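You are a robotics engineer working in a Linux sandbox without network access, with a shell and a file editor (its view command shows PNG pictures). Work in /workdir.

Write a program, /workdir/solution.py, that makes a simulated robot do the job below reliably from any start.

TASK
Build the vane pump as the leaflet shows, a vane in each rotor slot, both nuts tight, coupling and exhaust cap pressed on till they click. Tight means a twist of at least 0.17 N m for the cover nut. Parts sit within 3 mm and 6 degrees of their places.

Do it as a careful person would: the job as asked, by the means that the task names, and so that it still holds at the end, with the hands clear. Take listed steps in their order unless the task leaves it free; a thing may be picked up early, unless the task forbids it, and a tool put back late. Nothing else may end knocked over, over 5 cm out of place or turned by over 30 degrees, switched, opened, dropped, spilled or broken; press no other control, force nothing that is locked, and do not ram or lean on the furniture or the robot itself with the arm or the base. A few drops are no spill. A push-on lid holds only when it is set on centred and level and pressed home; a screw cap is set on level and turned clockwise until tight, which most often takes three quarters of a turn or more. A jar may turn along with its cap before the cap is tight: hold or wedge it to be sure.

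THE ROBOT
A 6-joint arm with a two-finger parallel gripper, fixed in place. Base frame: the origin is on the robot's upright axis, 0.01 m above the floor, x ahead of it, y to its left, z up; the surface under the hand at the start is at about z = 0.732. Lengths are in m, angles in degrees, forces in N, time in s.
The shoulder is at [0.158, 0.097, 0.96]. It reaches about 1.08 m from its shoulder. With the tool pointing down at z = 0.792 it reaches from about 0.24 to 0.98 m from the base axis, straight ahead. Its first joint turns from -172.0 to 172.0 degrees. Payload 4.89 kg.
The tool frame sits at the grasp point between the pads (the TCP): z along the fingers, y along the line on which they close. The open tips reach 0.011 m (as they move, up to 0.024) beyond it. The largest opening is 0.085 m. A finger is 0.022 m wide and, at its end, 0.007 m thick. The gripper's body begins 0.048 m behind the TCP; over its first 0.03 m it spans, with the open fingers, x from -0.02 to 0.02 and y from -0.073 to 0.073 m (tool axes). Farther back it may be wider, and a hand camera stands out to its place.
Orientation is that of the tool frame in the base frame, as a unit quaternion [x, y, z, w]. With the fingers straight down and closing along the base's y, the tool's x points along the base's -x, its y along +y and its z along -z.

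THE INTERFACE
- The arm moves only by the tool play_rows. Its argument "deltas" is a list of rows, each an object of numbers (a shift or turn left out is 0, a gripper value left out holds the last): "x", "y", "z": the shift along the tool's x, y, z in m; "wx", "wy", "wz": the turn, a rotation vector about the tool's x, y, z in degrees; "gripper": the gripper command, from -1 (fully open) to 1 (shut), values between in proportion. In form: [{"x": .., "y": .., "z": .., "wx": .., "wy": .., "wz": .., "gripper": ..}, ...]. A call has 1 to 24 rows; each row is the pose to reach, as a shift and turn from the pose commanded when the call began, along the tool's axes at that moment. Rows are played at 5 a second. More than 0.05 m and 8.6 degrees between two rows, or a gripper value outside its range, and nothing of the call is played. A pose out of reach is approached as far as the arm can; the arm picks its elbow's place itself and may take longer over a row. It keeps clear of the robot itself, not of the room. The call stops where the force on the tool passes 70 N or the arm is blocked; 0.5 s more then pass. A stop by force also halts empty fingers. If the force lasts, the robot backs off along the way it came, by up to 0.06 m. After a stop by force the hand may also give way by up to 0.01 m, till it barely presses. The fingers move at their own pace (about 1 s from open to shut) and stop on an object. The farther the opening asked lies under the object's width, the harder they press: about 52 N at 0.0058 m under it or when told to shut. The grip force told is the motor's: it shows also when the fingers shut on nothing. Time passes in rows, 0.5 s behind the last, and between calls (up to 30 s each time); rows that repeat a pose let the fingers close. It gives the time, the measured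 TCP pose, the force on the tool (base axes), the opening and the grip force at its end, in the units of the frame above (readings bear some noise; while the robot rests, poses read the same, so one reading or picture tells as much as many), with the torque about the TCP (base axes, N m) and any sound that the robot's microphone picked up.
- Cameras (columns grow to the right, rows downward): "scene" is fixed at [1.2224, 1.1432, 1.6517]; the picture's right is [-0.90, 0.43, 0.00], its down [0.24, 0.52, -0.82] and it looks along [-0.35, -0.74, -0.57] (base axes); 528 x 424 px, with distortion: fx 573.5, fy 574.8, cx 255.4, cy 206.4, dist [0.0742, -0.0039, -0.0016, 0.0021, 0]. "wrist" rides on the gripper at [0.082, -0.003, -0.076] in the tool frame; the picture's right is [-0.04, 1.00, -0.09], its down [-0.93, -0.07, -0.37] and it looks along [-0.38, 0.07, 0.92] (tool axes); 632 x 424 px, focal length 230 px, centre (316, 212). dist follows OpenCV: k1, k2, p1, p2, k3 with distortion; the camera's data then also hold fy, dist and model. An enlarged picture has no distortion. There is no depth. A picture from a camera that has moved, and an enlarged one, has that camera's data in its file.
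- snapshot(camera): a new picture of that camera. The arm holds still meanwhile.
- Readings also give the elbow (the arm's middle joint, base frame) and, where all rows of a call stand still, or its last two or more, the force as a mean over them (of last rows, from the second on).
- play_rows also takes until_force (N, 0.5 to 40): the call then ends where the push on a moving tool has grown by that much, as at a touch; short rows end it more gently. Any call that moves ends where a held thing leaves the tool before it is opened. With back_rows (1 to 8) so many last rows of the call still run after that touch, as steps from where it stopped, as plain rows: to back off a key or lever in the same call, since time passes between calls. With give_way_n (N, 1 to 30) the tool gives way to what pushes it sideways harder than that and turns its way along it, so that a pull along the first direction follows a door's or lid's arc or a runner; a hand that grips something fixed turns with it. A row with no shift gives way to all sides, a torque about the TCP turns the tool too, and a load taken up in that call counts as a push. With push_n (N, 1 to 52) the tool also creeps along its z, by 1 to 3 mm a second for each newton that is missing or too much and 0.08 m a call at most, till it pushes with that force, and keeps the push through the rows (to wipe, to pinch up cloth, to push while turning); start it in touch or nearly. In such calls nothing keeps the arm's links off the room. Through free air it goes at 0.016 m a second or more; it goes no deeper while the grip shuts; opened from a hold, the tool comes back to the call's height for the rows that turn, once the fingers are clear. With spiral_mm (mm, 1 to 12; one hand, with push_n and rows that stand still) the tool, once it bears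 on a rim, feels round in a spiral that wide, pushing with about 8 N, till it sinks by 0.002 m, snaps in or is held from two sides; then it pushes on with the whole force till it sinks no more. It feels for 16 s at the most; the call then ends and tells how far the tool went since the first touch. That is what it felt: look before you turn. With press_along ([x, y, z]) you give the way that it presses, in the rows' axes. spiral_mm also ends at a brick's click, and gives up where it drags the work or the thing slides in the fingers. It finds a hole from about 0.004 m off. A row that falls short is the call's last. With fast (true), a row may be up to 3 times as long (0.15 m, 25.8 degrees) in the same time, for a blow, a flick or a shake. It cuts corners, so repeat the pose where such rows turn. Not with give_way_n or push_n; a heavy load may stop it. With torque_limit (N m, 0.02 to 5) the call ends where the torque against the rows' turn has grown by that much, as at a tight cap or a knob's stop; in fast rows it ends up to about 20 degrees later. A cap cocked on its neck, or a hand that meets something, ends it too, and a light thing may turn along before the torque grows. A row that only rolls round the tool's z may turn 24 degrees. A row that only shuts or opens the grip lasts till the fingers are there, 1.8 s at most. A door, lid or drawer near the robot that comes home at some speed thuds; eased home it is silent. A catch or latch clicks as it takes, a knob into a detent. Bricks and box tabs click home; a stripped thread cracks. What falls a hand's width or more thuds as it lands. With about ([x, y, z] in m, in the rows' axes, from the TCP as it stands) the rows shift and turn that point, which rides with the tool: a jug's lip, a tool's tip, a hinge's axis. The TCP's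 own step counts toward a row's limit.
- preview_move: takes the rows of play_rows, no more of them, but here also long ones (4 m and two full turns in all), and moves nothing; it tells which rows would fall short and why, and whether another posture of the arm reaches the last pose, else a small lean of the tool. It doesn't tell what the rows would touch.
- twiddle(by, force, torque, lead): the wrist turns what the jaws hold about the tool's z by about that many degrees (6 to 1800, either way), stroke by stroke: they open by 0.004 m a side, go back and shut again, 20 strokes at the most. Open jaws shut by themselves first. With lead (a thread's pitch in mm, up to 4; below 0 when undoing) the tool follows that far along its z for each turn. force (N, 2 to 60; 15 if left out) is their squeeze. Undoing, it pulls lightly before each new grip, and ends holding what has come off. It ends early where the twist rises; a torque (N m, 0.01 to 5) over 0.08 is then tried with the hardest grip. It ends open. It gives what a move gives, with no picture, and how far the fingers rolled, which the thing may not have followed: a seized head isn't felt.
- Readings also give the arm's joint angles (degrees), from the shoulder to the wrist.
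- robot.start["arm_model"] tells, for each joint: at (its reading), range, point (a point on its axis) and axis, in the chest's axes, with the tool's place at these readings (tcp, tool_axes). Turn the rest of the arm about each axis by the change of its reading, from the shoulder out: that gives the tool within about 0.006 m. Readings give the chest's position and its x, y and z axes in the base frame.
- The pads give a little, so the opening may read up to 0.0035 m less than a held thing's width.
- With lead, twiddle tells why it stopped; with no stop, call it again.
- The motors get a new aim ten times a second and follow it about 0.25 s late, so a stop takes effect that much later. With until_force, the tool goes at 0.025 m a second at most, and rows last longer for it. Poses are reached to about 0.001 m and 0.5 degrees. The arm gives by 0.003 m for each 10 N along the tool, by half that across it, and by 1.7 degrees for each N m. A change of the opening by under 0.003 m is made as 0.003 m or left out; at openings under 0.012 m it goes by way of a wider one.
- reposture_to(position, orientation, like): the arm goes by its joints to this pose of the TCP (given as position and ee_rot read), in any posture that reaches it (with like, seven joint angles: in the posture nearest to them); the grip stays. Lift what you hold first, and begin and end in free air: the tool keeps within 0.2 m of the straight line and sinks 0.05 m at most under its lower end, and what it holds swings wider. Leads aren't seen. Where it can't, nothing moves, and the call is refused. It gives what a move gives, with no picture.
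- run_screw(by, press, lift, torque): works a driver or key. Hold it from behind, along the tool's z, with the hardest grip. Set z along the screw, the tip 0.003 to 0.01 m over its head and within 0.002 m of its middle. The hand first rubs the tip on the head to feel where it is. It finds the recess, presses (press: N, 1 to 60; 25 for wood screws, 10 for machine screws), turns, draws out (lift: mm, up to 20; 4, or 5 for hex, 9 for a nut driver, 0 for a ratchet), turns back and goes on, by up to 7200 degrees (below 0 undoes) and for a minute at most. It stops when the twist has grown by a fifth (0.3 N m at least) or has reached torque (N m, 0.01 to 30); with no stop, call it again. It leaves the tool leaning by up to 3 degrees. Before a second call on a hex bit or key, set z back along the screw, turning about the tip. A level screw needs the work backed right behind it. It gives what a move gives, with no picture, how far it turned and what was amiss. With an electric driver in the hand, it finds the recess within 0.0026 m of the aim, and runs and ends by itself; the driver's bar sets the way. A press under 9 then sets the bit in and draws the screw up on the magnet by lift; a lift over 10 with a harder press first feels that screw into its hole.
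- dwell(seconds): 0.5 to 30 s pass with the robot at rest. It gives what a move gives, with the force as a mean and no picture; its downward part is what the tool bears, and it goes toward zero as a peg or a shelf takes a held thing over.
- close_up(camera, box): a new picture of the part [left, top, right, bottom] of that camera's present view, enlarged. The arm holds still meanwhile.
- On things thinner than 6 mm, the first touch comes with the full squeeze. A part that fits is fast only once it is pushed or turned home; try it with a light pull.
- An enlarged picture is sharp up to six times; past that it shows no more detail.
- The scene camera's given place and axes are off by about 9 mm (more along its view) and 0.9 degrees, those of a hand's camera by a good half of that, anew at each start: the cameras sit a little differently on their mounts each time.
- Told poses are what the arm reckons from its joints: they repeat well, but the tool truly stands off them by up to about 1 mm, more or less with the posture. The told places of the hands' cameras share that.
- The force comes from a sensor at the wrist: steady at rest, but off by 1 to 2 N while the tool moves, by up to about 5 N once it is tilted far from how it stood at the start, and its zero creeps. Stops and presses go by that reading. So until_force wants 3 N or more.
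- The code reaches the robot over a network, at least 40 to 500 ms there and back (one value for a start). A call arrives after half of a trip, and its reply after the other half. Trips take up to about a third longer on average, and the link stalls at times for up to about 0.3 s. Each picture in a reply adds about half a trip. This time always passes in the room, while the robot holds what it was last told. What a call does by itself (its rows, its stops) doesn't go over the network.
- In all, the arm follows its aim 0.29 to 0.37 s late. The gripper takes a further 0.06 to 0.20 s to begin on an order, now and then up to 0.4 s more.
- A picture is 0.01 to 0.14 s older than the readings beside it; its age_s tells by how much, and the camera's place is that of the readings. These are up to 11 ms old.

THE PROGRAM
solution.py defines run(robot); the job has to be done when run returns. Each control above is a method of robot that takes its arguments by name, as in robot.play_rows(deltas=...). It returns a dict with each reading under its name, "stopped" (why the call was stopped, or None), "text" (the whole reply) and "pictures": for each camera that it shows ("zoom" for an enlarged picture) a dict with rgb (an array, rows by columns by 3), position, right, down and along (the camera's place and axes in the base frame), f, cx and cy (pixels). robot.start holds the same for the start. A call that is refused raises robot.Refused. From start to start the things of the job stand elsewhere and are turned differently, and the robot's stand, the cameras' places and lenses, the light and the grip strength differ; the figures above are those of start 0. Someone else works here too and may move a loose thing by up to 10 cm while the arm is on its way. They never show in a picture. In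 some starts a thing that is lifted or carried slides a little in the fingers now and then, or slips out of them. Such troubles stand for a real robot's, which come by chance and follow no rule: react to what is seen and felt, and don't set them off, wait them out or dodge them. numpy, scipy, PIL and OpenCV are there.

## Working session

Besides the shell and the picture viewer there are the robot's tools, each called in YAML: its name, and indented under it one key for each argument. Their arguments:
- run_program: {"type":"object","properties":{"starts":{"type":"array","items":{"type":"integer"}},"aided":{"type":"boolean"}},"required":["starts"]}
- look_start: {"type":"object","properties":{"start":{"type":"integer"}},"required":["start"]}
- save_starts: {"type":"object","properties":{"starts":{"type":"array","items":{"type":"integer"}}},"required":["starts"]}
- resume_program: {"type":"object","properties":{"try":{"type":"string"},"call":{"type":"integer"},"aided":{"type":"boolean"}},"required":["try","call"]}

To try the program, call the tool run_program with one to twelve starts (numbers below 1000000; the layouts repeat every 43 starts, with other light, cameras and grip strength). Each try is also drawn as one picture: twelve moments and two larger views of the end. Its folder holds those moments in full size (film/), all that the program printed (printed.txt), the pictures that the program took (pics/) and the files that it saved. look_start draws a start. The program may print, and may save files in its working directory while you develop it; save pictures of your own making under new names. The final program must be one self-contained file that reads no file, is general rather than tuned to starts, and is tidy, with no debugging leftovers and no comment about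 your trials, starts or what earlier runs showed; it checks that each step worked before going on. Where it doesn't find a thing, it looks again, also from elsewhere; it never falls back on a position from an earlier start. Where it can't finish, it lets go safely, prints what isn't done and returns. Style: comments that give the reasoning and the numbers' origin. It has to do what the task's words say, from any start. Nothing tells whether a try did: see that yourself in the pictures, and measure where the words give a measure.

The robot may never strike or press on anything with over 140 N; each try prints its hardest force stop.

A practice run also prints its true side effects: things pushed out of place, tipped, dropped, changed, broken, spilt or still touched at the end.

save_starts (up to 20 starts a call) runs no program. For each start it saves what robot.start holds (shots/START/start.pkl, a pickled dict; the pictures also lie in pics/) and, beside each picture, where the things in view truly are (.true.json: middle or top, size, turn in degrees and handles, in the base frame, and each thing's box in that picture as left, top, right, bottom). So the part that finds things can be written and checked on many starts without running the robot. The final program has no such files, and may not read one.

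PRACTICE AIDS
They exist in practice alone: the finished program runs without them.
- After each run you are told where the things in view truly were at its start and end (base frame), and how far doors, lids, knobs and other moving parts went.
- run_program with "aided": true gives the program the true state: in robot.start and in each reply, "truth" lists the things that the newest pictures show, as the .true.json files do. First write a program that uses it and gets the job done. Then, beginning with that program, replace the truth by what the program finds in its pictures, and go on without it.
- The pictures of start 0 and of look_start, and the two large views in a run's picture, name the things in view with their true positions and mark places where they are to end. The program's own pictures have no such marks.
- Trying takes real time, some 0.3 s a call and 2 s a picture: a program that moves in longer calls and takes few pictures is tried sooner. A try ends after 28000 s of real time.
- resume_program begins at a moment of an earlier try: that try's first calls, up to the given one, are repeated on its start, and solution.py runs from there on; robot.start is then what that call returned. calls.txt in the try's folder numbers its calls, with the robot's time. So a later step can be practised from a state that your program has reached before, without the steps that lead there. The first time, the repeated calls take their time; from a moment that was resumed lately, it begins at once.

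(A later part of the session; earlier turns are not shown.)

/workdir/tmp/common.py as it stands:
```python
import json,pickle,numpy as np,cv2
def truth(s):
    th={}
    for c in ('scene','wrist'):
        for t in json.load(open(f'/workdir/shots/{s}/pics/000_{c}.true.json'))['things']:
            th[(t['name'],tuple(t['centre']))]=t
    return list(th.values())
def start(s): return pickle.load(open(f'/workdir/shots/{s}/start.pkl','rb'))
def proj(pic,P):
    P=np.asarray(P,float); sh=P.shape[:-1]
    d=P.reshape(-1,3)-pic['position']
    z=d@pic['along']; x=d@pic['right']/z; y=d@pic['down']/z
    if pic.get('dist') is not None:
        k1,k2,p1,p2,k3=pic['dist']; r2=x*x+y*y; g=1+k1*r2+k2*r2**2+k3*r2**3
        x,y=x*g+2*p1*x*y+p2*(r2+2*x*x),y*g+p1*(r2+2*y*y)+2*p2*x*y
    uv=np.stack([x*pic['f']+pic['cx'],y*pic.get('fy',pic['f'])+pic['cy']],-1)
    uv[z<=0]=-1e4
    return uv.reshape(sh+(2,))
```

View /workdir/tmp/m.png

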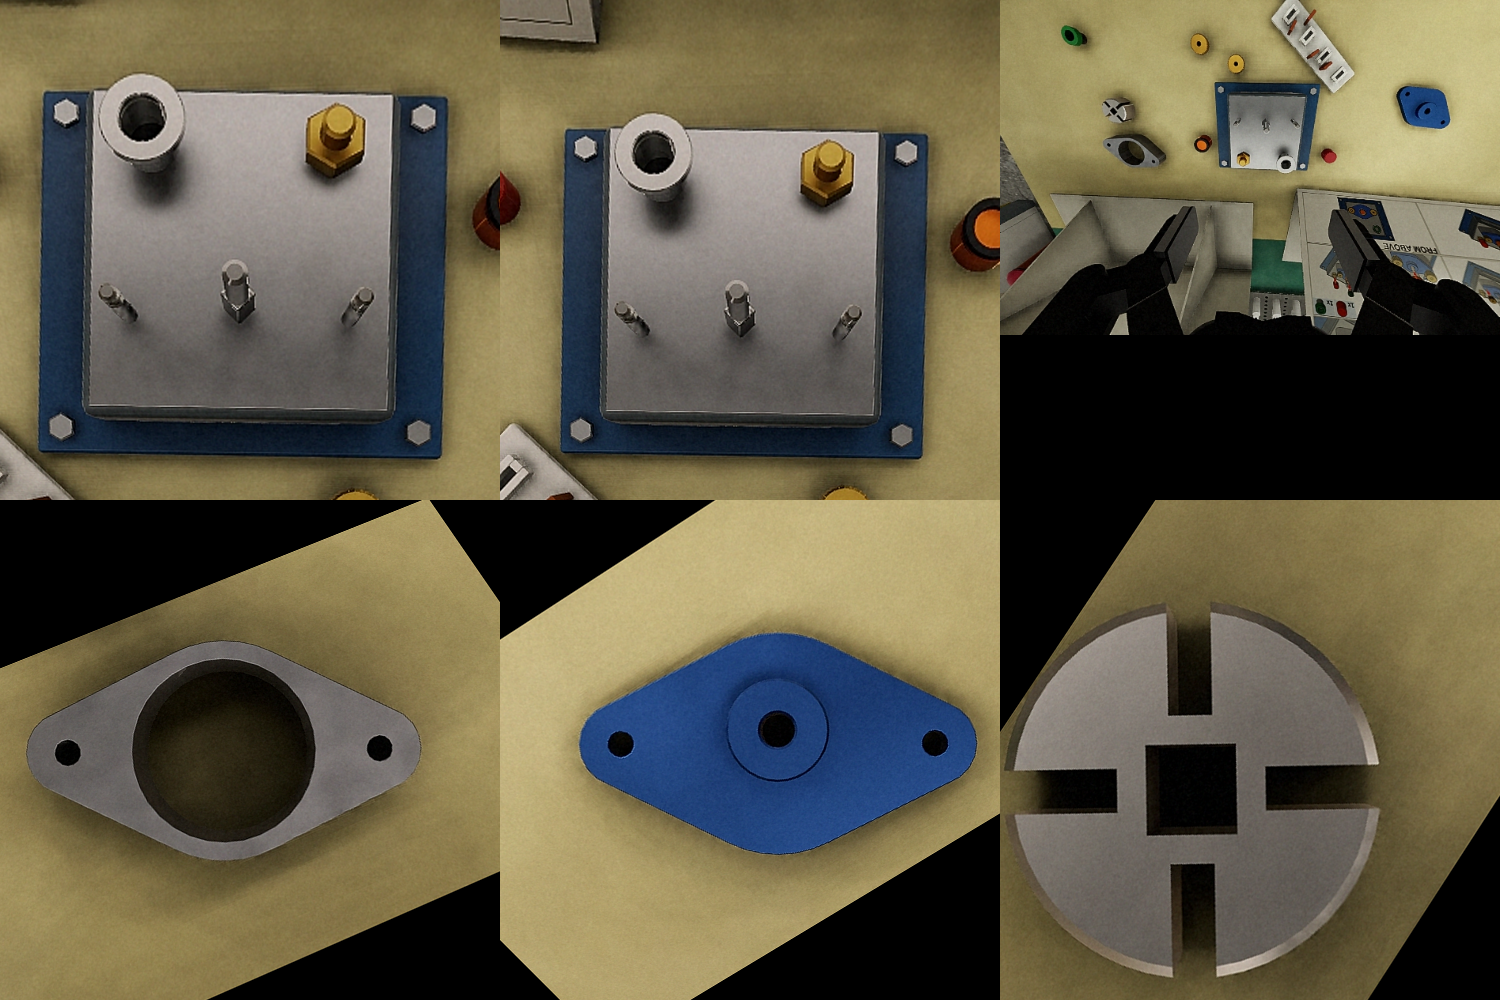

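```bash
cd /workdir
cat > dev/x_core.py <<'E'
import numpy as np, cv2, pickle, time
from scipy.spatial.transform import Rotation
from scipy import ndimage
MM=0.001
UP=np.array([0,0,1.])
def unit(v): return v/np.linalg.norm(v,axis=-1,keepdims=True)
def wrap(a,period=360): return (a+period/2)%period-period/2
def heading_of(v): return np.degrees(np.arctan2(v[1],v[0]))
def toward(a): return np.array([np.cos(np.radians(a)),np.sin(np.radians(a)),0.])
def turn(v): return Rotation.from_rotvec(v,degrees=True).as_matrix()
def pose(p=(0,0,0),R=np.eye(3)):
    T=np.eye(4);T[:3,:3]=R;T[:3,3]=p;return T
def flat(p,yaw): return pose(p,turn(UP*yaw))
def apply(T,P): return np.asarray(P)@T[:3,:3].T+T[:3,3]
inv=np.linalg.inv
def tool_axes(heading,lean=(0,0,0)): return turn(lean)@turn(UP*heading)@np.diag([1.,-1,-1])
def split_axes(R):
    ax=np.cross(-UP,R[:,2]);n=np.linalg.norm(ax)
    lean=ax/max(n,1e-9)*np.degrees(np.arctan2(n,-R[2,2]))
    return heading_of(turn(-lean)@R[:,0]),lean
def ik(T):
    z=T[:3,2];W=T[:3,3]-0.242*z-np.array([0.06,0,0.96])
    q1=heading_of(W)-np.degrees(np.arcsin(min(1,0.1333/np.hypot(*W[:2]))))
    n=toward(q1+90);a=unit(np.cross(z,n));V=W-0.0997*a-0.1333*n
    return np.linalg.norm(V),q1,np.degrees(np.arctan2(a@T[:3,1],-a@T[:3,0]))
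class View:
    def __init__(s,pic,fix=np.eye(4)):
        s.rgb=pic['rgb'];s.f=pic['f'];s.c=np.array([pic['cx'],pic['cy']])-0.5
        u,_,vt=np.linalg.svd(np.stack([pic['right'],pic['down'],pic['along']],1))
        s.told=pose(pic['position'],u@vt);s.pose=s.told@fix
    def project(s,P):
        q=(np.asarray(P)-s.pose[:3,3])@s.pose[:3,:3]
        return q[...,:2]/np.maximum(q[...,2:],1e-4)*s.f+s.c
    def hit(s,uv,z):
        uv=np.asarray(uv,float)
        d=np.concatenate([(uv-s.c)/s.f,np.ones(uv.shape[:-1]+(1,))],-1)@s.pose[:3,:3].T
        return s.pose[:3,3]+d*(z-s.pose[2,3])/d[...,2:]
    def plan(s,T,half,res):
        hx,hy=np.broadcast_to(half,2)
        X,Y=np.meshgrid(np.arange(-hx,hx,res),np.arange(hy,-hy,-res))
        P=apply(T,np.stack([X,Y,0*X],-1));uv=np.clip(s.project(P),-5,2000).astype(np.float32)
        return cv2.remap(s.rgb,uv[...,0],uv[...,1],cv2.INTER_LINEAR),P
def blue(rgb):
    r,g,b=np.moveaxis(rgb.astype(np.float32),-1,0)
    return np.clip(((b-r)/(b+r+20)-0.2)/0.15,0,1)
def plate_search(view,centre,half,res,yaws,scales=(1,)):
    best=(-1,)
    for yaw in yaws:
        im,P=view.plan(flat(centre,yaw),half,res); m=blue(im)
        for s in scales:
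            g=np.abs(np.arange(-int(0.1/res),int(0.1/res)+1)*res/s)
            d=np.maximum(g[None]-0.080,g[:,None]-0.072)
            ring=(d<0)&(d>-0.014);out=(d>0)&(d<0.014);mid=d<-0.04
            sc=cv2.filter2D(m,-1,(ring/ring.sum()-out/out.sum()-mid/mid.sum()).astype(np.float32),borderType=cv2.BORDER_CONSTANT)
            k=np.unravel_index(sc.argmax(),sc.shape)
            if sc[k]>best[0]: best=(sc[k],P[k],yaw,s)
    return best
class Arm:
    def __init__(s,robot):
        s.r=robot;s.upd(robot.start);s.log=[]
        s.w=View(robot.start['pictures']['wrist']);s.X=inv(s.T)@s.w.told
    def upd(s,r):
        s.last=r;s.T=pose(r['position'],Rotation.from_quat(r['ee_rot']).as_matrix());return r
    def rows(s,Ts,g=None,**kw):
        rows=[]
        for T in Ts:
            D=inv(s.T)@T
            row=dict(zip(('x','y','z','wx','wy','wz'),map(float,np.r_[D[:3,3],Rotation.from_matrix(D[:3,:3]).as_rotvec(degrees=True)])))
            if g is not None: row['gripper']=float(np.clip(1-2*g/0.085,-1,1))
            rows.append(row)
        return s.upd(s.r.play_rows(deltas=rows,**kw))
    def go(s,T,g=None,**kw):
        while True:
            h0,l0=split_axes(s.T[:3,:3]);h1,l1=split_axes(T[:3,:3])
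            _,a0,r0=ik(s.T);_,a1,r1=ik(T)
            want=(a1-a0)-(r1-r0);dh=want+wrap(h1-h0-want)
            d=T[:3,3]-s.T[:3,3]
            n=int(np.ceil(max(np.linalg.norm(d)/0.04,(abs(dh)+np.linalg.norm(l1-l0))/8,0.1)))
            ts=list(np.arange(1,n)/n)+[1-0.3/n,1,1]
            r=s.rows([pose(s.T[:3,3]+d*t,tool_axes(h0+dh*t,l0+(l1-l0)*t)) for t in ts[:24]],g,**kw)
            if r['stopped']: print('STOP',r['stopped'])
            if r['stopped'] or len(ts)<=24: return r
    def keep(s,r,cam,tag):
        pic=r['pictures'][cam]
        s.log.append(dict(tag=tag,pic=pic,T=s.T,q=s.last['joint angles'],w=s.last['grip_width'],truth=r.get('truth')))
        return View(pic)
    def snap(s,tag=''): return s.keep(s.r.snapshot(camera='wrist'),'wrist',tag)
    def zoom(s,P,tag=''):
        q=apply(inv(s.T@s.X),P);uv=q[:,:2]/q[:,2:]*s.w.f+s.w.c
        lo=np.clip(uv.min(0),0,[632,424]);hi=np.clip(uv.max(0),0,[632,424])
        k=np.clip(((hi-lo)/[632,424]).max(),1/6,1);half=k*np.array([316,212])
        c=np.clip((lo+hi)/2,half,np.array([632,424])-half)
        return s.keep(s.r.close_up(camera='wrist',box=[int(round(v)) for v in np.r_[c-half,c+half]]),'zoom',tag)
    def cam_at(s,C,R):
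        T=pose(np.array(C)-R@s.X[:3,3],R)
        while ik(T)[0]>0.80: T[:2,3]*=0.99
        return s.go(T)
def ball(c,r): return np.array(c)+r*np.array([[1,1,0],[1,-1,0],[-1,1,0],[-1,-1,0],[1.41,0,0],[-1.41,0,0],[0,1.41,0],[0,-1.41,0]])/1.41
def first_find(a,robot):
    sc=robot.start['pictures']['scene']
    aim=sc['position']+sc['along']*(0.75-sc['position'][2])/sc['along'][2]
    b=heading_of(aim)
    T=a.T.copy();T[2,3]=1.14;a.go(T)
    a.go(pose(toward(b)*0.6+UP*1.14,tool_axes(b+180,-15*toward(b+90))))
    v=a.snap('first')
    sc,c,yaw,_=plate_search(v,aim,0.5,0.004,range(0,180,6))
    print('first',sc,c,yaw)
    b=heading_of(c)
    a.cam_at(np.r_[c[:2],1.17],tool_axes(b+180))
    v=a.zoom(ball(c,0.13),'second')
    sc,c,yaw,s=plate_search(v,c,0.14,0.001,[yaw+d+q for d in np.arange(-7.5,8,1.5) for q in (0,90)],(0.95,0.975,1,1.025,1.05))
    br=[]
    for y in (yaw,yaw+180):
        im,_=v.plan(flat(c,y)@pose([0.035,0.036,0.045]),0.008,0.001);im=im.astype(float)
        br.append(np.mean((im[...,0]-im[...,2])/(im[...,0]+im[...,2]+20)))
    yaw=wrap(yaw+180*np.argmax(br))
    print('second',sc,c,yaw,s,br)
    return flat(c,yaw),yaw
E
cat > dev/x_data.py <<'E'
def run(robot):
    a=Arm(robot)
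    B,yaw=first_find(a,robot)
    z=[t for t in a.last['truth'] if t['name'] in('iron stator','pump cover','slotted rotor')][0]['foot_top_z'][0]
    B[2,3]=z
    front=yaw-90
    for x in (-0.3,0,0.3):
        a.cam_at(apply(B,[x,-0.12,0.44]),tool_axes(front))
        a.snap('survey')
        for dx in (-0.12,0.12):
            a.zoom(apply(B,[[x+dx-0.15,-0.22,0],[x+dx+0.15,0.2,0]]),'surveyz')
        a.cam_at(apply(B,[x,-0.15,0.44]),tool_axes(front,30*B[:3,0]))
        a.snap('leaf')
    plate=apply(B,[[sx*0.086,sy*0.078,h] for sx in(-1,1) for sy in(-1,1) for h in (0,0.015)]+[[0,-0.02,0.105]])
    for dh,h,lean in ((0,0.24,(0,0)),(-80,0.24,(0,0)),(-80,0.135,(0,0)),(0,0.135,(0,0)),(80,0.135,(0,0)),(80,0.24,(0,0)),(0,0.17,(-20,0)),(0,0.17,(0,20)),(0,0.17,(0,-20)),(0,0.17,(20,0))):
        R=tool_axes(front+dh,B[:3,:2]@lean)
        T=pose(apply(B,[0,-0.03,0.08])-R[:,2]*(h-0.08),R)
        while ik(T)[0]>0.80: T[:2,3]*=0.99
        a.go(T)
        a.zoom(plate,'cal')
        if h<0.14: a.zoom(np.r_[ball(apply(B,[0,-0.02,0.04]),0.015),ball(apply(B,[0,-0.02,0.1]),0.012)],'shaft')
    a.cam_at(apply(B,[0,-0.02,0.22]),tool_axes(front))
    a.zoom(ball(apply(B,[0,-0.02,0.07]),0.015),'shafttop')
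    a.zoom(plate,'cal')
    th=[t for l in a.log for t in l['truth'] if t['name']=='pump vane']
    if th:
        c=np.mean([t['centre'] for t in th],0)
        T=a.T.copy();T[2,3]=1.08;a.go(T)
        a.cam_at(np.r_[c[:2],1.15],tool_axes(front)); a.zoom(ball(c,0.08),'vanes')
    pickle.dump(dict(log=a.log,B=B,X=a.X),open('log.pkl','wb'))
E
cat dev/x_core.py dev/x_data.py > solution.py
```

```text
(no output)
```

run_program:
  starts: [2,39,0]
  aided: true

```text
start 2: the program ran to its end; ended at 65 s after 52 calls; force stops 0; side effects: none; picture: runs/005_start2/film.png
truly, at the start (base frame, m): slotted rotor middle [0.54, -0.064, 0.764], turned -12.0 degrees; iron stator middle [0.597, -0.108, 0.764], turned 22.0 degrees; pump cover middle [0.888, 0.284, 0.759], turned -167.0 degrees; pump vane middle [0.662, 0.205, 0.772], turned -164.0 degrees; pump vane middle [0.67, 0.228, 0.772], turned -175.0 degrees; pump vane middle [0.705, 0.206, 0.772], turned 170.0 degrees; pump vane middle [0.729, 0.209, 0.772], turned 177.0 degrees; inlet strainer middle [0.442, -0.016, 0.762], turned 114.0 degrees; cover nut middle [0.636, 0.123, 0.76], turned -146.0 degrees; cover nut middle [0.582, 0.105, 0.76], turned -113.0 degrees; drive coupling middle [0.677, -0.009, 0.762], turned -36.0 degrees; exhaust cap middle [0.849, 0.132, 0.761], turned 172.0 degrees; vane holder middle [0.701, 0.217, 0.759], turned 1.0 degrees
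truly, at the end (base frame, m): slotted rotor middle [0.54, -0.064, 0.764], turned -12.0 degrees; iron stator middle [0.597, -0.108, 0.764], turned 22.0 degrees; pump cover middle [0.888, 0.284, 0.759], turned -167.0 degrees; pump vane middle [0.662, 0.205, 0.772], turned -164.0 degrees; pump vane middle [0.67, 0.228, 0.772], turned -175.0 degrees; pump vane middle [0.705, 0.206, 0.772], turned 170.0 degrees; pump vane middle [0.729, 0.209, 0.772], turned 177.0 degrees; inlet strainer middle [0.442, -0.016, 0.762], turned 114.0 degrees; cover nut middle [0.636, 0.123, 0.76], turned -146.0 degrees; cover nut middle [0.582, 0.105, 0.76], turned -113.0 degrees; drive coupling middle [0.677, -0.009, 0.762], turned -36.0 degrees; exhaust cap middle [0.849, 0.132, 0.761], turned 172.0 degrees; vane holder middle [0.701, 0.217, 0.759], turned 1.0 degrees; leaflet middle [1.101, 0.116, 0.892], turned -140.0 degrees
first 0.40116554 [0.73493598 0.07857482 0.75      ] 42
second 0.5208509 [0.73631269 0.07712408 0.75      ] -136.5 1.025 [np.float64(0.03699545172914533), np.float64(0.5307335403713138)]

start 39: the program ran to its end; ended at 59 s after 52 calls; force stops 0; side effects: none; picture: runs/005_start39/film.png
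truly, at the start (base frame, m): slotted rotor middle [0.711, 0.058, 0.756], turned 3.0 degrees; iron stator middle [1.025, 0.065, 0.756], turned 46.0 degrees; pump cover middle [1.038, 0.215, 0.751], turned 1.0 degrees; inlet strainer middle [0.805, 0.126, 0.754], turned -54.0 degrees; cover nut middle [0.61, -0.217, 0.752], turned -117.0 degrees; cover nut middle [0.485, -0.092, 0.752], turned -126.0 degrees; drive coupling middle [0.634, -0.014, 0.754], turned -84.0 degrees; exhaust cap middle [0.898, -0.066, 0.753], turned -109.0 degrees
truly, at the end (base frame, m): slotted rotor middle [0.711, 0.058, 0.756], turned 3.0 degrees; iron stator middle [1.025, 0.065, 0.756], turned 46.0 degrees; pump cover middle [1.038, 0.215, 0.751], turned 1.0 degrees; pump vane middle [0.756, -0.119, 0.764], turned -151.0 degrees; pump vane middle [0.739, -0.133, 0.764], turned -170.0 degrees; pump vane middle [0.716, -0.139, 0.764], turned 3.0 degrees; pump vane middle [0.682, -0.137, 0.764], turned 15.0 degrees; inlet strainer middle [0.805, 0.126, 0.754], turned -54.0 degrees; cover nut middle [0.61, -0.217, 0.752], turned -117.0 degrees; cover nut middle [0.485, -0.092, 0.752], turned -126.0 degrees; drive coupling middle [0.634, -0.014, 0.754], turned -84.0 degrees; exhaust cap middle [0.898, -0.066, 0.753], turned -109.0 degrees; leaflet middle [0.849, -0.292, 0.883], turned 42.0 degrees; vane holder middle [0.722, -0.135, 0.751], turned -172.0 degrees; short steel stub middle [1.015, -0.363, 0.758], turned 33.0 degrees
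first 0.41234747 [0.86794316 0.06344029 0.75      ] 42
second 0.70702666 [0.86422744 0.06009464 0.75      ] -138.0 0.975 [np.float64(-0.11475290205331873), np.float64(0.43270590815254556)]

start 0: the program ran to its end; ended at 58 s after 52 calls; force stops 0; side effects: none; picture: runs/005_start0/film.png
truly, at the start (base frame, m): slotted rotor middle [0.633, -0.197, 0.746], turned -68.0 degrees; iron stator middle [1.013, 0.274, 0.746], turned 25.0 degrees; pump cover middle [0.889, 0.395, 0.741], turned 116.0 degrees; pump vane middle [0.668, -0.008, 0.754], turned -115.0 degrees; pump vane middle [0.656, -0.037, 0.754], turned 58.0 degrees; pump vane middle [0.639, -0.051, 0.754], turned 66.0 degrees; pump vane middle [0.638, -0.08, 0.754], turned 46.0 degrees; inlet strainer middle [0.508, 0.118, 0.744], turned -142.0 degrees; cover nut middle [0.847, 0.077, 0.742], turned -65.0 degrees; cover nut middle [0.755, 0.309, 0.742], turned -106.0 degrees; drive coupling middle [0.478, 0.031, 0.744], turned -133.0 degrees; exhaust cap middle [0.696, -0.144, 0.743], turned 155.0 degrees; leaflet middle [0.788, -0.238, 0.871], turned 47.0 degrees; vane holder middle [0.646, -0.035, 0.741], turned -114.0 degrees
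truly, at the end (base frame, m): slotted rotor middle [0.633, -0.197, 0.746], turned -68.0 degrees; iron stator middle [1.013, 0.274, 0.746], turned 25.0 degrees; pump cover middle [0.889, 0.395, 0.741], turned 116.0 degrees; pump vane middle [0.668, -0.008, 0.754], turned -115.0 degrees; pump vane middle [0.656, -0.037, 0.754], turned 58.0 degrees; pump vane middle [0.639, -0.051, 0.754], turned 66.0 degrees; pump vane middle [0.638, -0.08, 0.754], turned 46.0 degrees; inlet strainer middle [0.508, 0.118, 0.744], turned -142.0 degrees; cover nut middle [0.847, 0.077, 0.742], turned -65.0 degrees; cover nut middle [0.755, 0.309, 0.742], turned -106.0 degrees; drive coupling middle [0.478, 0.031, 0.744], turned -133.0 degrees; exhaust cap middle [0.696, -0.144, 0.743], turned 155.0 degrees; leaflet middle [0.788, -0.238, 0.871], turned 47.0 degrees; vane holder middle [0.646, -0.035, 0.741], turned -114.0 degrees
first 0.19701664 [0.75096532 0.11924371 0.75      ] 48
second 0.15808162 [0.75600592 0.11583896 0.75      ] -133.5 1.025 [np.float64(0.05113560774884725), np.float64(0.47071183057992727)]
```

```bash
cd /workdir; cat > tmp/show.py <<'E'
import sys; sys.path.insert(0,'tmp')
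from common import *
def grid(ims,cols,out='tmp/m.png',scale=1):
    h=max(i.shape[0] for i in ims); w=max(i.shape[1] for i in ims)
    M=np.zeros(((len(ims)+cols-1)//cols*h,cols*w,3),np.uint8)
    for k,i in enumerate(ims): M[k//cols*h:k//cols*h+i.shape[0],k%cols*w:k%cols*w+i.shape[1]]=i if i.ndim==3 else i[...,None]
    if scale!=1: M=cv2.resize(M,None,fx=scale,fy=scale,interpolation=cv2.INTER_AREA if scale<1 else cv2.INTER_CUBIC)
    cv2.imwrite('/workdir/'+out,M[:,:,::-1])
if __name__=='__main__':
    ims=[]
    for d in sys.argv[4:]:
        L=pickle.load(open(d+'/log.pkl','rb'))['log']
        for t in sys.argv[3].split(','):
            t,k=t.split(':'); c=[l for l in L if l['tag']==t]
            ims.append(c[int(k)]['pic']['rgb'])
    grid(ims,int(sys.argv[1]),scale=float(sys.argv[2]))
E
python3 tmp/show.py 4 0.7 first:0,second:0,survey:1,leaf:2,cal:3,shaft:1,shafttop:0,vanes:0 runs/005_start0 runs/005_start39
```

```text
(no output)
```

View /workdir/tmp/m.png

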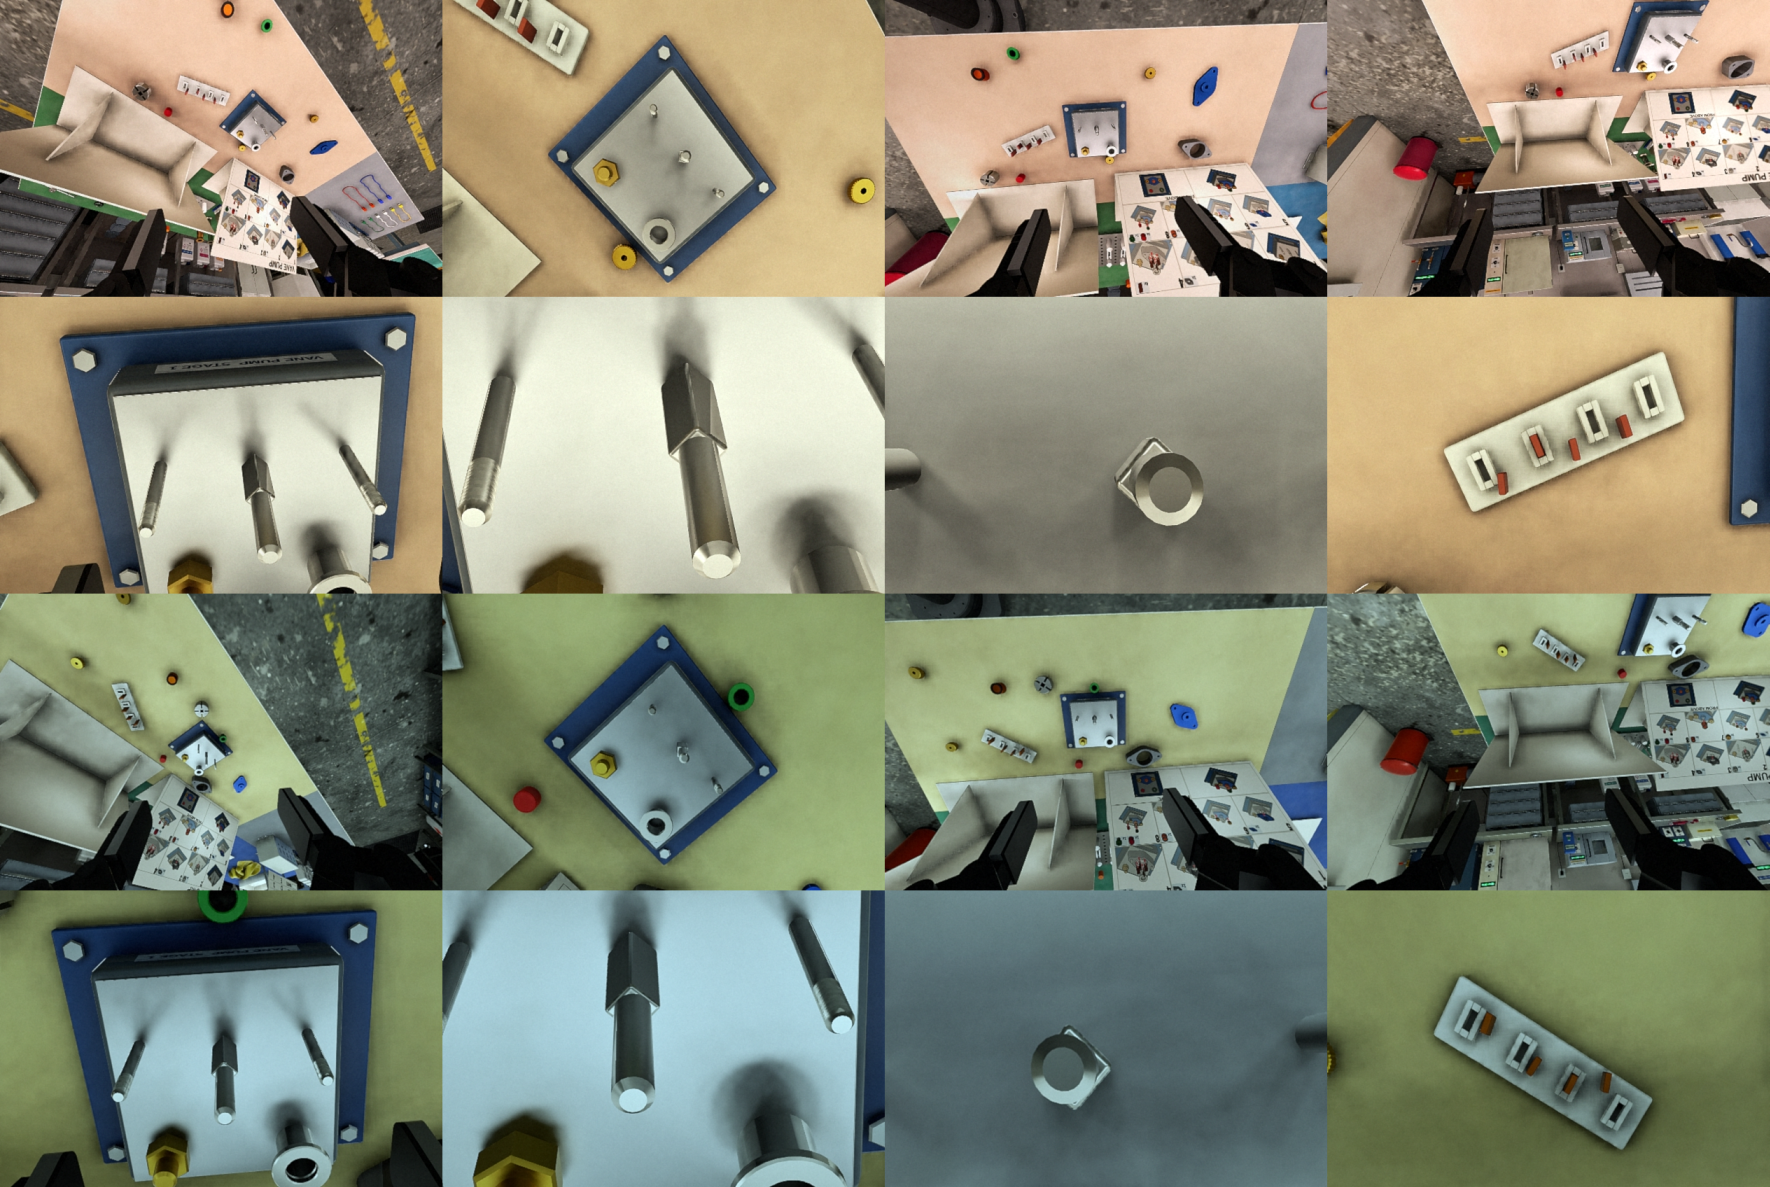

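```bash
cd /workdir; cat > tmp/geo.py <<'E'
import sys; sys.path[:0]=['tmp','dev']
from x_core import *
from show import grid
from scipy.optimize import least_squares
def circ(x,y,z,r,n=24):
    a=np.arange(n)*2*np.pi/n; return np.c_[x+r*np.cos(a),y+r*np.sin(a),z+0*a],np.c_[-np.sin(a),np.cos(a),0*a]
def poly(V,n,m=0.15):
    V=np.array(V,float);W=np.roll(V,-1,0);t=np.linspace(m,1-m,n)[None,:,None]
    return (V[:,None]+(W-V)[:,None]*t).reshape(-1,3),np.repeat(unit(W-V),n,0)
G=dict(pa=80,pb=72,pz=7,bx=71.5,by=63,bz=11,br=4.6,ta=55,tb0=-55,tb1=55,tz=40,sx=39.3,sy=-26,sz=88,sr=1.6,hy=-23,hz=98,hr=2.4,nx=34,ny=32,nz=60,nr=3.8,ix=-34,iy=32,iz=65,ir=14.5,ii=7.6)
def model(g,lvl):
    g=type('g',(),g);L=[]
    L.append(poly([[-g.pa,-g.pb,g.pz],[g.pa,-g.pb,g.pz],[g.pa,g.pb,g.pz],[-g.pa,g.pb,g.pz]],12,0.05))
    if lvl>1: L=[]
    for sx in(-1,1):
        for sy in(-1,1): L.append(poly([[sx*g.bx+g.br*np.cos(a),sy*g.by+g.br*np.sin(a),g.bz] for a in np.radians(np.arange(30,390,60))],4,0.2))
    if lvl>0:
        L.append(poly([[-g.ta,g.tb0,g.tz],[g.ta,g.tb0,g.tz],[g.ta,g.tb1,g.tz],[-g.ta,g.tb1,g.tz]],16,0.05))
        L+=[circ(g.ix,g.iy,g.iz,g.ir)]
    if lvl>1:
        L+=[circ(-g.sx,g.sy,g.sz,g.sr,12),circ(g.sx,g.sy,g.sz,g.sr,12),circ(0,g.hy,g.hz,g.hr,16),circ(g.nx,g.ny,g.nz,g.nr,16),circ(g.ix,g.iy,g.iz,g.ii)]
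    return np.vstack([l[0] for l in L])*MM,np.vstack([l[1] for l in L])
def search(v,P,D,r):
    uv=v.project(P);t=unit(v.project(P+D*1e-4)-uv);n=t[:,::-1]*[1,-1]
    k=np.arange(-r-2,r+3)
    S=(uv[:,None]+n[:,None]*k[None,:,None]).astype(np.float32)
    pr=cv2.remap(v.sm,S[...,0],S[...,1],cv2.INTER_LINEAR,borderMode=cv2.BORDER_REPLICATE)
    g=np.linalg.norm(pr[:,2:]-pr[:,:-2],axis=2)
    pk=(g[:,1:-1]>=g[:,2:])&(g[:,1:-1]>=g[:,:-2])
    sc=np.sqrt(g[:,1:-1])*pk*np.exp(-0.5*(k[2:-2]/r)**2)
    j=sc.argmax(1)+1;i=np.arange(len(P));a,b,c=g[i,j-1],g[i,j],g[i,j+1]
    d=k[j+1]+0.5*(a-c)/np.minimum(a-2*b+c,-1e-6)
    ok=(sc.max(1)>0)&(b>12)&(uv>3).all(1)&(uv<[628,420]).all(1)
    return uv+n*d[:,None],n,ok
def load(d,tags=('cal',)):
    D=pickle.load(open(d+'/log.pkl','rb'));V=[View(l['pic']) for l in D['log'] if l['tag'] in tags]
    for v in V: v.sm=cv2.GaussianBlur(v.rgb.astype(np.float32),(0,0),0.8);v.f0=v.f
    return D,V
def bolts(D,V):
    B=D['B'];obs=[]
    for vi,v in enumerate(V):
        im,P=v.plan(B@pose([0,0,0.011]),0.1,0.0003);g=im[...,0].astype(float)
        for bi,(sx,sy) in enumerate([(-1,-1),(1,-1),(1,1),(-1,1)]):
            r=np.hypot(*np.mgrid[-30:31,-30:31])*0.3
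            ring=(r>6)&(r<7.5)
            sc=cv2.filter2D(g,-1,(r<4)/(r<4).sum())-cv2.dilate(g,ring.astype(np.uint8))*0.5-cv2.filter2D(g,-1,ring/ring.sum())*0.5
            sc[np.linalg.norm(P-apply(B,[sx*.0715,sy*.063,.011]),axis=2)>0.014]=-99
            k=np.unravel_index(sc.argmax(),sc.shape)
            if sc[k]>35: obs.append((vi,sx,sy,v.project(P[k])))
    def f(x):
        for v in V: v.pose=v.told@pose(x[:3]*MM,turn(x[3:6]))
        T=B@flat(x[6:9]*MM,x[9])
        return np.concatenate([V[vi].project(apply(T,np.array([sx*.0715,sy*.063,.011])*(1+x[10]/100)))-uv for vi,sx,sy,uv in obs])
    r=least_squares(f,np.zeros(11),loss='cauchy');print(len(obs),r.x.round(2),np.median(np.abs(r.fun)));f(r.x)
    return r.x
if __name__=='__main__':
    D,V=load(sys.argv[1]);x=bolts(D,V)
    T=D['B']@flat(x[6:9]*MM,x[9]);P,_=model(G,2);P=np.r_[P,model(G,0)[0]];ims=[]
    for v in V[2:8]:
        im=v.rgb.copy()
        for p in v.project(apply(T,P*(1+x[10]/100))): cv2.circle(im,tuple(np.round(p).astype(int)),1,(255,0,0),-1)
        ims.append(im)
    grid(ims,3)
E
python3 tmp/geo.py runs/005_start0;python3 tmp/geo.py runs/005_start39; python3 tmp/geo.py runs/005_start2
```

```text
36 [-6.92  0.85  3.65 -0.41  0.05 -0.22 -0.38  7.5   0.82  0.96  1.71] 0.6053397570893537
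37 [ 1.95 -2.17 -6.93  0.18 -0.27  0.17  4.07 -3.54 -1.49 -0.54 -2.12] 0.5370585624144724
37 [ 4.34  3.94 -1.72  0.22  0.2   0.36 -5.06 -4.7  -0.06  0.31  0.24] 0.5517830250301188
```

View /workdir/tmp/m.png

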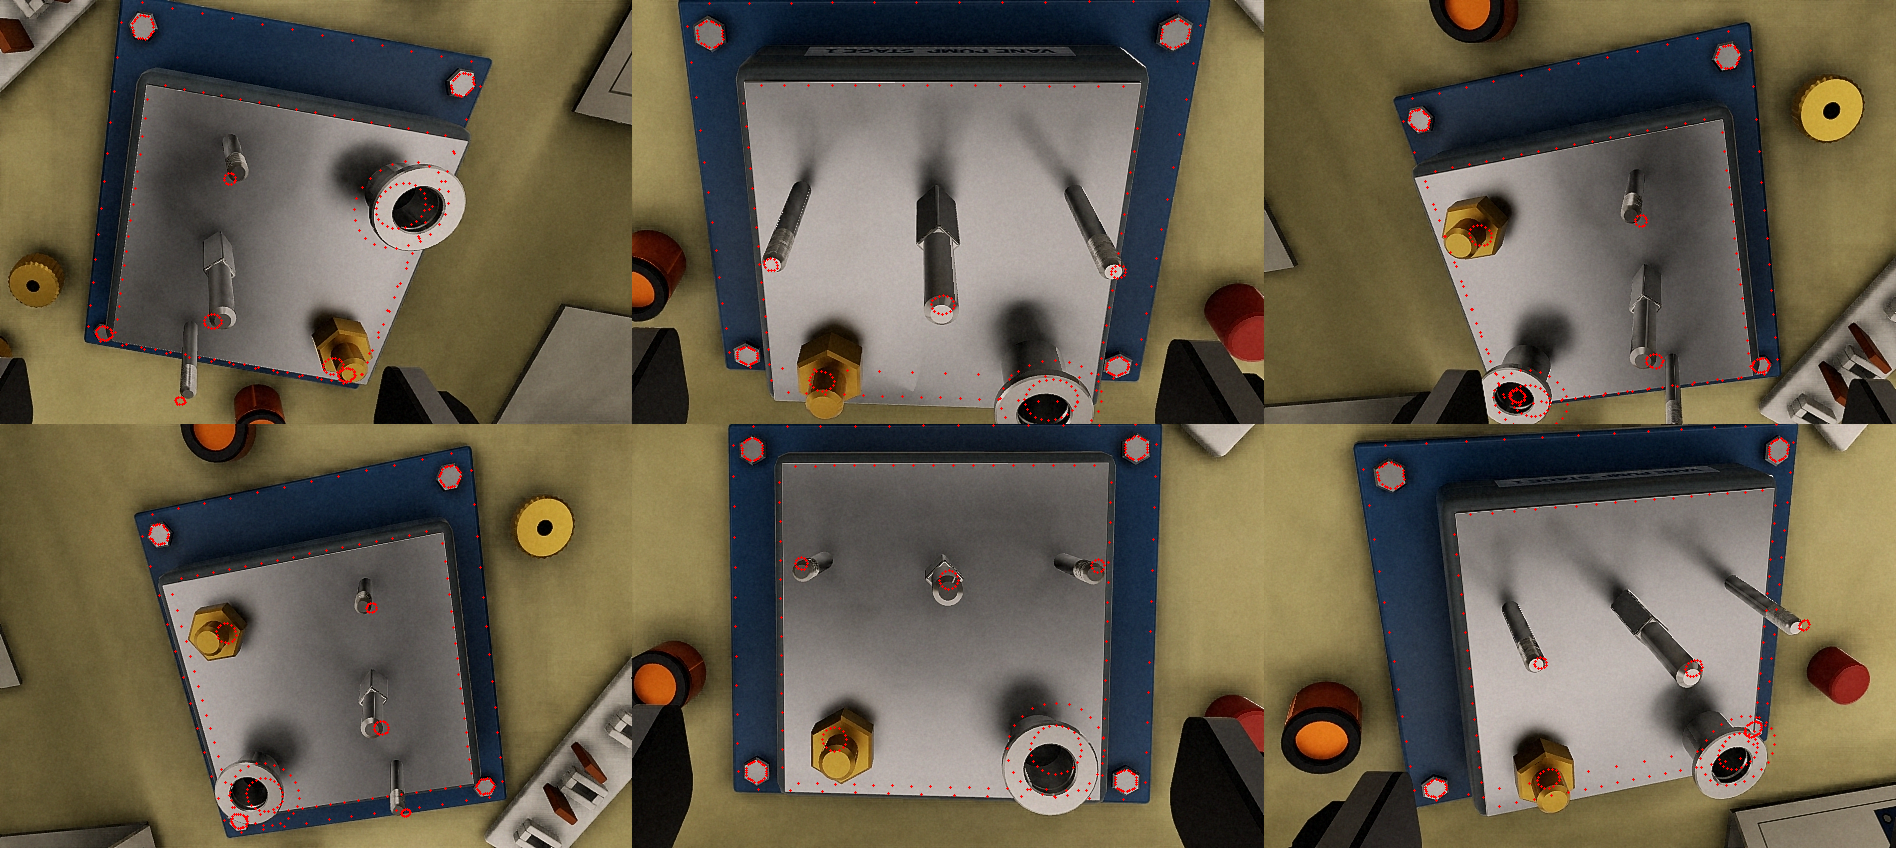

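```bash
cd /workdir; cat > tmp/geo2.py <<'E'
import sys; sys.path[:0]=['tmp','dev']
from geo import *
D,V=load('runs/005_start2');x=bolts(D,V);T=D['B']@flat(x[6:9]*MM,x[9]);s=1+x[10]/100
def tri(pts):
    o=[(V[2+(v//424)*3+u//632],np.array([u%632,v%424])) for u,v in pts]
    r=least_squares(lambda p:np.concatenate([w.project(apply(T,p*MM*s))-uv for w,uv in o]),[0,0,50]);return r.x
a=tri([(238,169),(1116,271),(1397,873-424-0+0) ][:2]+[(1096,573)]);print(a)
G.update(sx=-a[0],sy=a[1],sz=a[2])
a=tri([(941,309),(1643,354),(948,591),(1690,675)]);print(a);G.update(hy=a[1],hz=a[2])
a=tri([(824,404),(1460,245),(838,766),(1553,801)]);print(a);G.update(nx=a[0],ny=a[1],nz=a[2])
a=tri([(418,208),(249,793),(1049,768),(1731,763)]);print(a);G.update(ix=a[0],iy=a[1],iz=a[2])
a=tri([(745,83),(783,463),(1457,513)]);b=tri([(467,140),(1104,793)]);print(a,b);G.update(ta=a[0],tb0=a[1],tb1=b[1],tz=a[2])
keys=[k for k in G if k not in('pa','pb','pz','bx','bz')]
for d in ['runs/005_start2','runs/005_start0','runs/005_start39']:
    D,V=load(d);x=np.r_[bolts(D,V),0,[G[k] for k in keys]]
    def setup(x):
        for v in V: v.pose=v.told@pose(x[:3]*MM,turn(x[3:6]));v.f=v.f0*(1+x[11]/100)
        T=D['B']@flat(x[6:9]*MM,x[9]);P,Dn=model({**G,**dict(zip(keys,x[12:]))},2)
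        return apply(T,P*(1+x[10]/100)),Dn@T[:3,:3].T
    for r in (5,4,3,2,2):
        P,Dn=setup(x);obs=[search(v,P,Dn,r) for v in V]
        def f(x):
            P,_=setup(x);return np.concatenate([((v.project(P)-q)*n).sum(1)[ok] for v,(q,n,ok) in zip(V,obs)])
        res=least_squares(f,x,loss='cauchy',f_scale=0.5,max_nfev=15);x=res.x
    print(d,x[:12].round(2),np.median(np.abs(res.fun)).round(3));print(' '.join('%s=%.2f'%kv for kv in zip(keys,x[12:])))
    if 'start2' in d: G.update(dict(zip(keys,x[12:])))
    P,_=setup(x)
    for v,(q,n,ok) in zip(V,obs):
        r=least_squares(lambda t:((v.project(P+t*MM)-q)*n).sum(1)[ok],np.zeros(3),loss='cauchy',f_scale=0.5);print('  ',r.x.round(2),np.median(np.abs(r.fun)).round(2),end='')
    print()
    pickle.dump(x,open(d+'/x.pkl','wb'))
E
python3 tmp/geo2.py
```

```text
37 [ 4.34  3.94 -1.72  0.22  0.2   0.36 -5.06 -4.7  -0.06  0.31  0.24] 0.5517830250301188
[-40.59297316 -23.38055293  82.84513057]
[ 6.93125452e-02 -1.96278180e+01  9.49335435e+01]
[32.87374433 39.51972711 62.2147787 ]
[-33.31568994  39.15628773  61.74014401]
[ 53.55302026 -55.87354335  41.19470548] [-54.97656232  55.00139461  43.35352233]
37 [ 4.34  3.94 -1.72  0.22  0.2   0.36 -5.06 -4.7  -0.06  0.31  0.24] 0.5517830250301188
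runs/005_start2 [ 5.15  4.76 -1.87  0.43  0.07  0.52 -5.12 -4.79  0.61  0.11  0.23  0.14] 0.285
by=62.78 br=5.06 ta=54.02 tb0=-55.81 tb1=54.75 tz=40.07 sx=39.64 sy=-23.19 sz=83.46 sr=1.96 hy=-19.84 hz=97.00 hr=2.41 nx=32.83 ny=38.69 nz=63.58 nr=4.41 ix=-32.91 iy=38.96 iz=62.67 ir=14.12 ii=7.88
   [-0.06  0.25 -0.06] 0.22   [-0.17  0.11 -0.02] 0.21   [0.2  0.01 0.07] 0.28   [-0.09  0.09  0.12] 0.17   [-0.12 -0.01  0.13] 0.18   [-0.03 -0.    0.04] 0.14   [ 0.01 -0.03 -0.05] 0.14   [ 0.05 -0.13 -0.2 ] 0.19   [ 0.11 -0.18  0.1 ] 0.16   [ 0.26  0.04 -0.03] 0.21   [-0.02 -0.02 -0.12] 0.16
36 [-6.92  0.85  3.65 -0.41  0.05 -0.22 -0.38  7.5   0.82  0.96  1.71] 0.6053397570893537
runs/005_start0 [-6.91  1.22  3.69 -0.3   0.05 -0.08 -0.36  7.47  1.29  0.81  1.78  0.01] 0.494
by=62.82 br=5.15 ta=53.99 tb0=-56.05 tb1=56.39 tz=40.29 sx=39.59 sy=-23.45 sz=83.75 sr=1.99 hy=-20.15 hz=97.12 hr=2.39 nx=32.89 ny=38.68 nz=63.67 nr=4.50 ix=-32.86 iy=38.61 iz=62.81 ir=14.11 ii=7.76
   [ 0.11  0.05 -0.1 ] 0.21   [-0.04 -0.11  0.2 ] 0.3   [0.03 0.17 0.11] 0.29   [ 0.08  0.04 -0.15] 0.25   [0.14 0.49 0.04] 0.36   [-0.15 -0.31  0.15] 0.28   [-0.19 -0.11 -0.31] 0.35   [-0.17  0.04 -0.49] 0.34   [ 0.29 -0.1   0.19] 0.25   [0.19 0.03 0.11] 0.33   [-0.13 -0.08 -0.14] 0.35
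37 [ 1.95 -2.17 -6.93  0.18 -0.27  0.17  4.07 -3.54 -1.49 -0.54 -2.12] 0.5370585624144724
runs/005_start39 [ 2.14 -1.64 -7.2   0.25 -0.33  0.19  4.2  -3.34 -1.1  -0.55 -1.69 -0.16] 0.295
by=62.82 br=5.16 ta=53.95 tb0=-55.93 tb1=53.99 tz=40.52 sx=39.57 sy=-23.28 sz=83.71 sr=1.92 hy=-19.94 hz=97.32 hr=2.39 nx=32.83 ny=38.52 nz=63.93 nr=4.43 ix=-32.76 iy=38.50 iz=63.52 ir=14.22 ii=7.80
   [0.03 0.06 0.1 ] 0.14   [0.04 0.21 0.12] 0.24   [-0.07 -0.17 -0.13] 0.26   [-0.1   0.15 -0.12] 0.2   [-0.29 -0.03  0.31] 0.24   [ 0.09 -0.    0.18] 0.26   [ 0.05 -0.18 -0.23] 0.19   [ 0.05 -0.03  0.48] 0.2   [-0.02 -0.18 -0.22] 0.18   [-0.01  0.03  0.  ] 0.19   [-0.03  0.03 -0.02] 0.19
```

```bash
cd /workdir
python3 - <<'E'
import re
s=open('dev/x_core.py').read()
s=s.replace("((b-r)/(b+r+20)-0.2)/0.15","((b-r)/(b+r+20)-0.05)/0.3")
open('dev/x_core.py','w').write(s)
s=open('dev/x_data.py').read()
s=s.replace("""        a.cam_at(apply(B,[x,-0.15,0.44])""","""        for t in a.log[-3]['truth']:
            c=apply(inv(B),t['centre'])
            if abs(np.clip(c[0],-0.3,0.3)-x)<0.15 and t['name'].split()[-1] in 'rotor stator cover strainer nut coupling cap holder'.split():
                a.zoom(ball(t['centre'],max(t['size'])*0.6),t['name'].split()[-1])
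        a.cam_at(apply(B,[x,-0.15,0.44])""")
s=s.replace("print('first',sc,c,yaw)","print('%.2f'%sc)").replace("print('second',sc,c,yaw,s,br)","print('%.2f'%sc)")
open('dev/x_data.py','w').write(s)
s=open('dev/x_core.py').read()
s=s.replace("print('first',sc,c,yaw)","print('%.2f'%sc)").replace("print('second',sc,c,yaw,s,br)","print('%.2f'%sc)")
open('dev/x_core.py','w').write(s)
E
cat dev/x_core.py dev/x_data.py > solution.py
```

```text
(no output)
```

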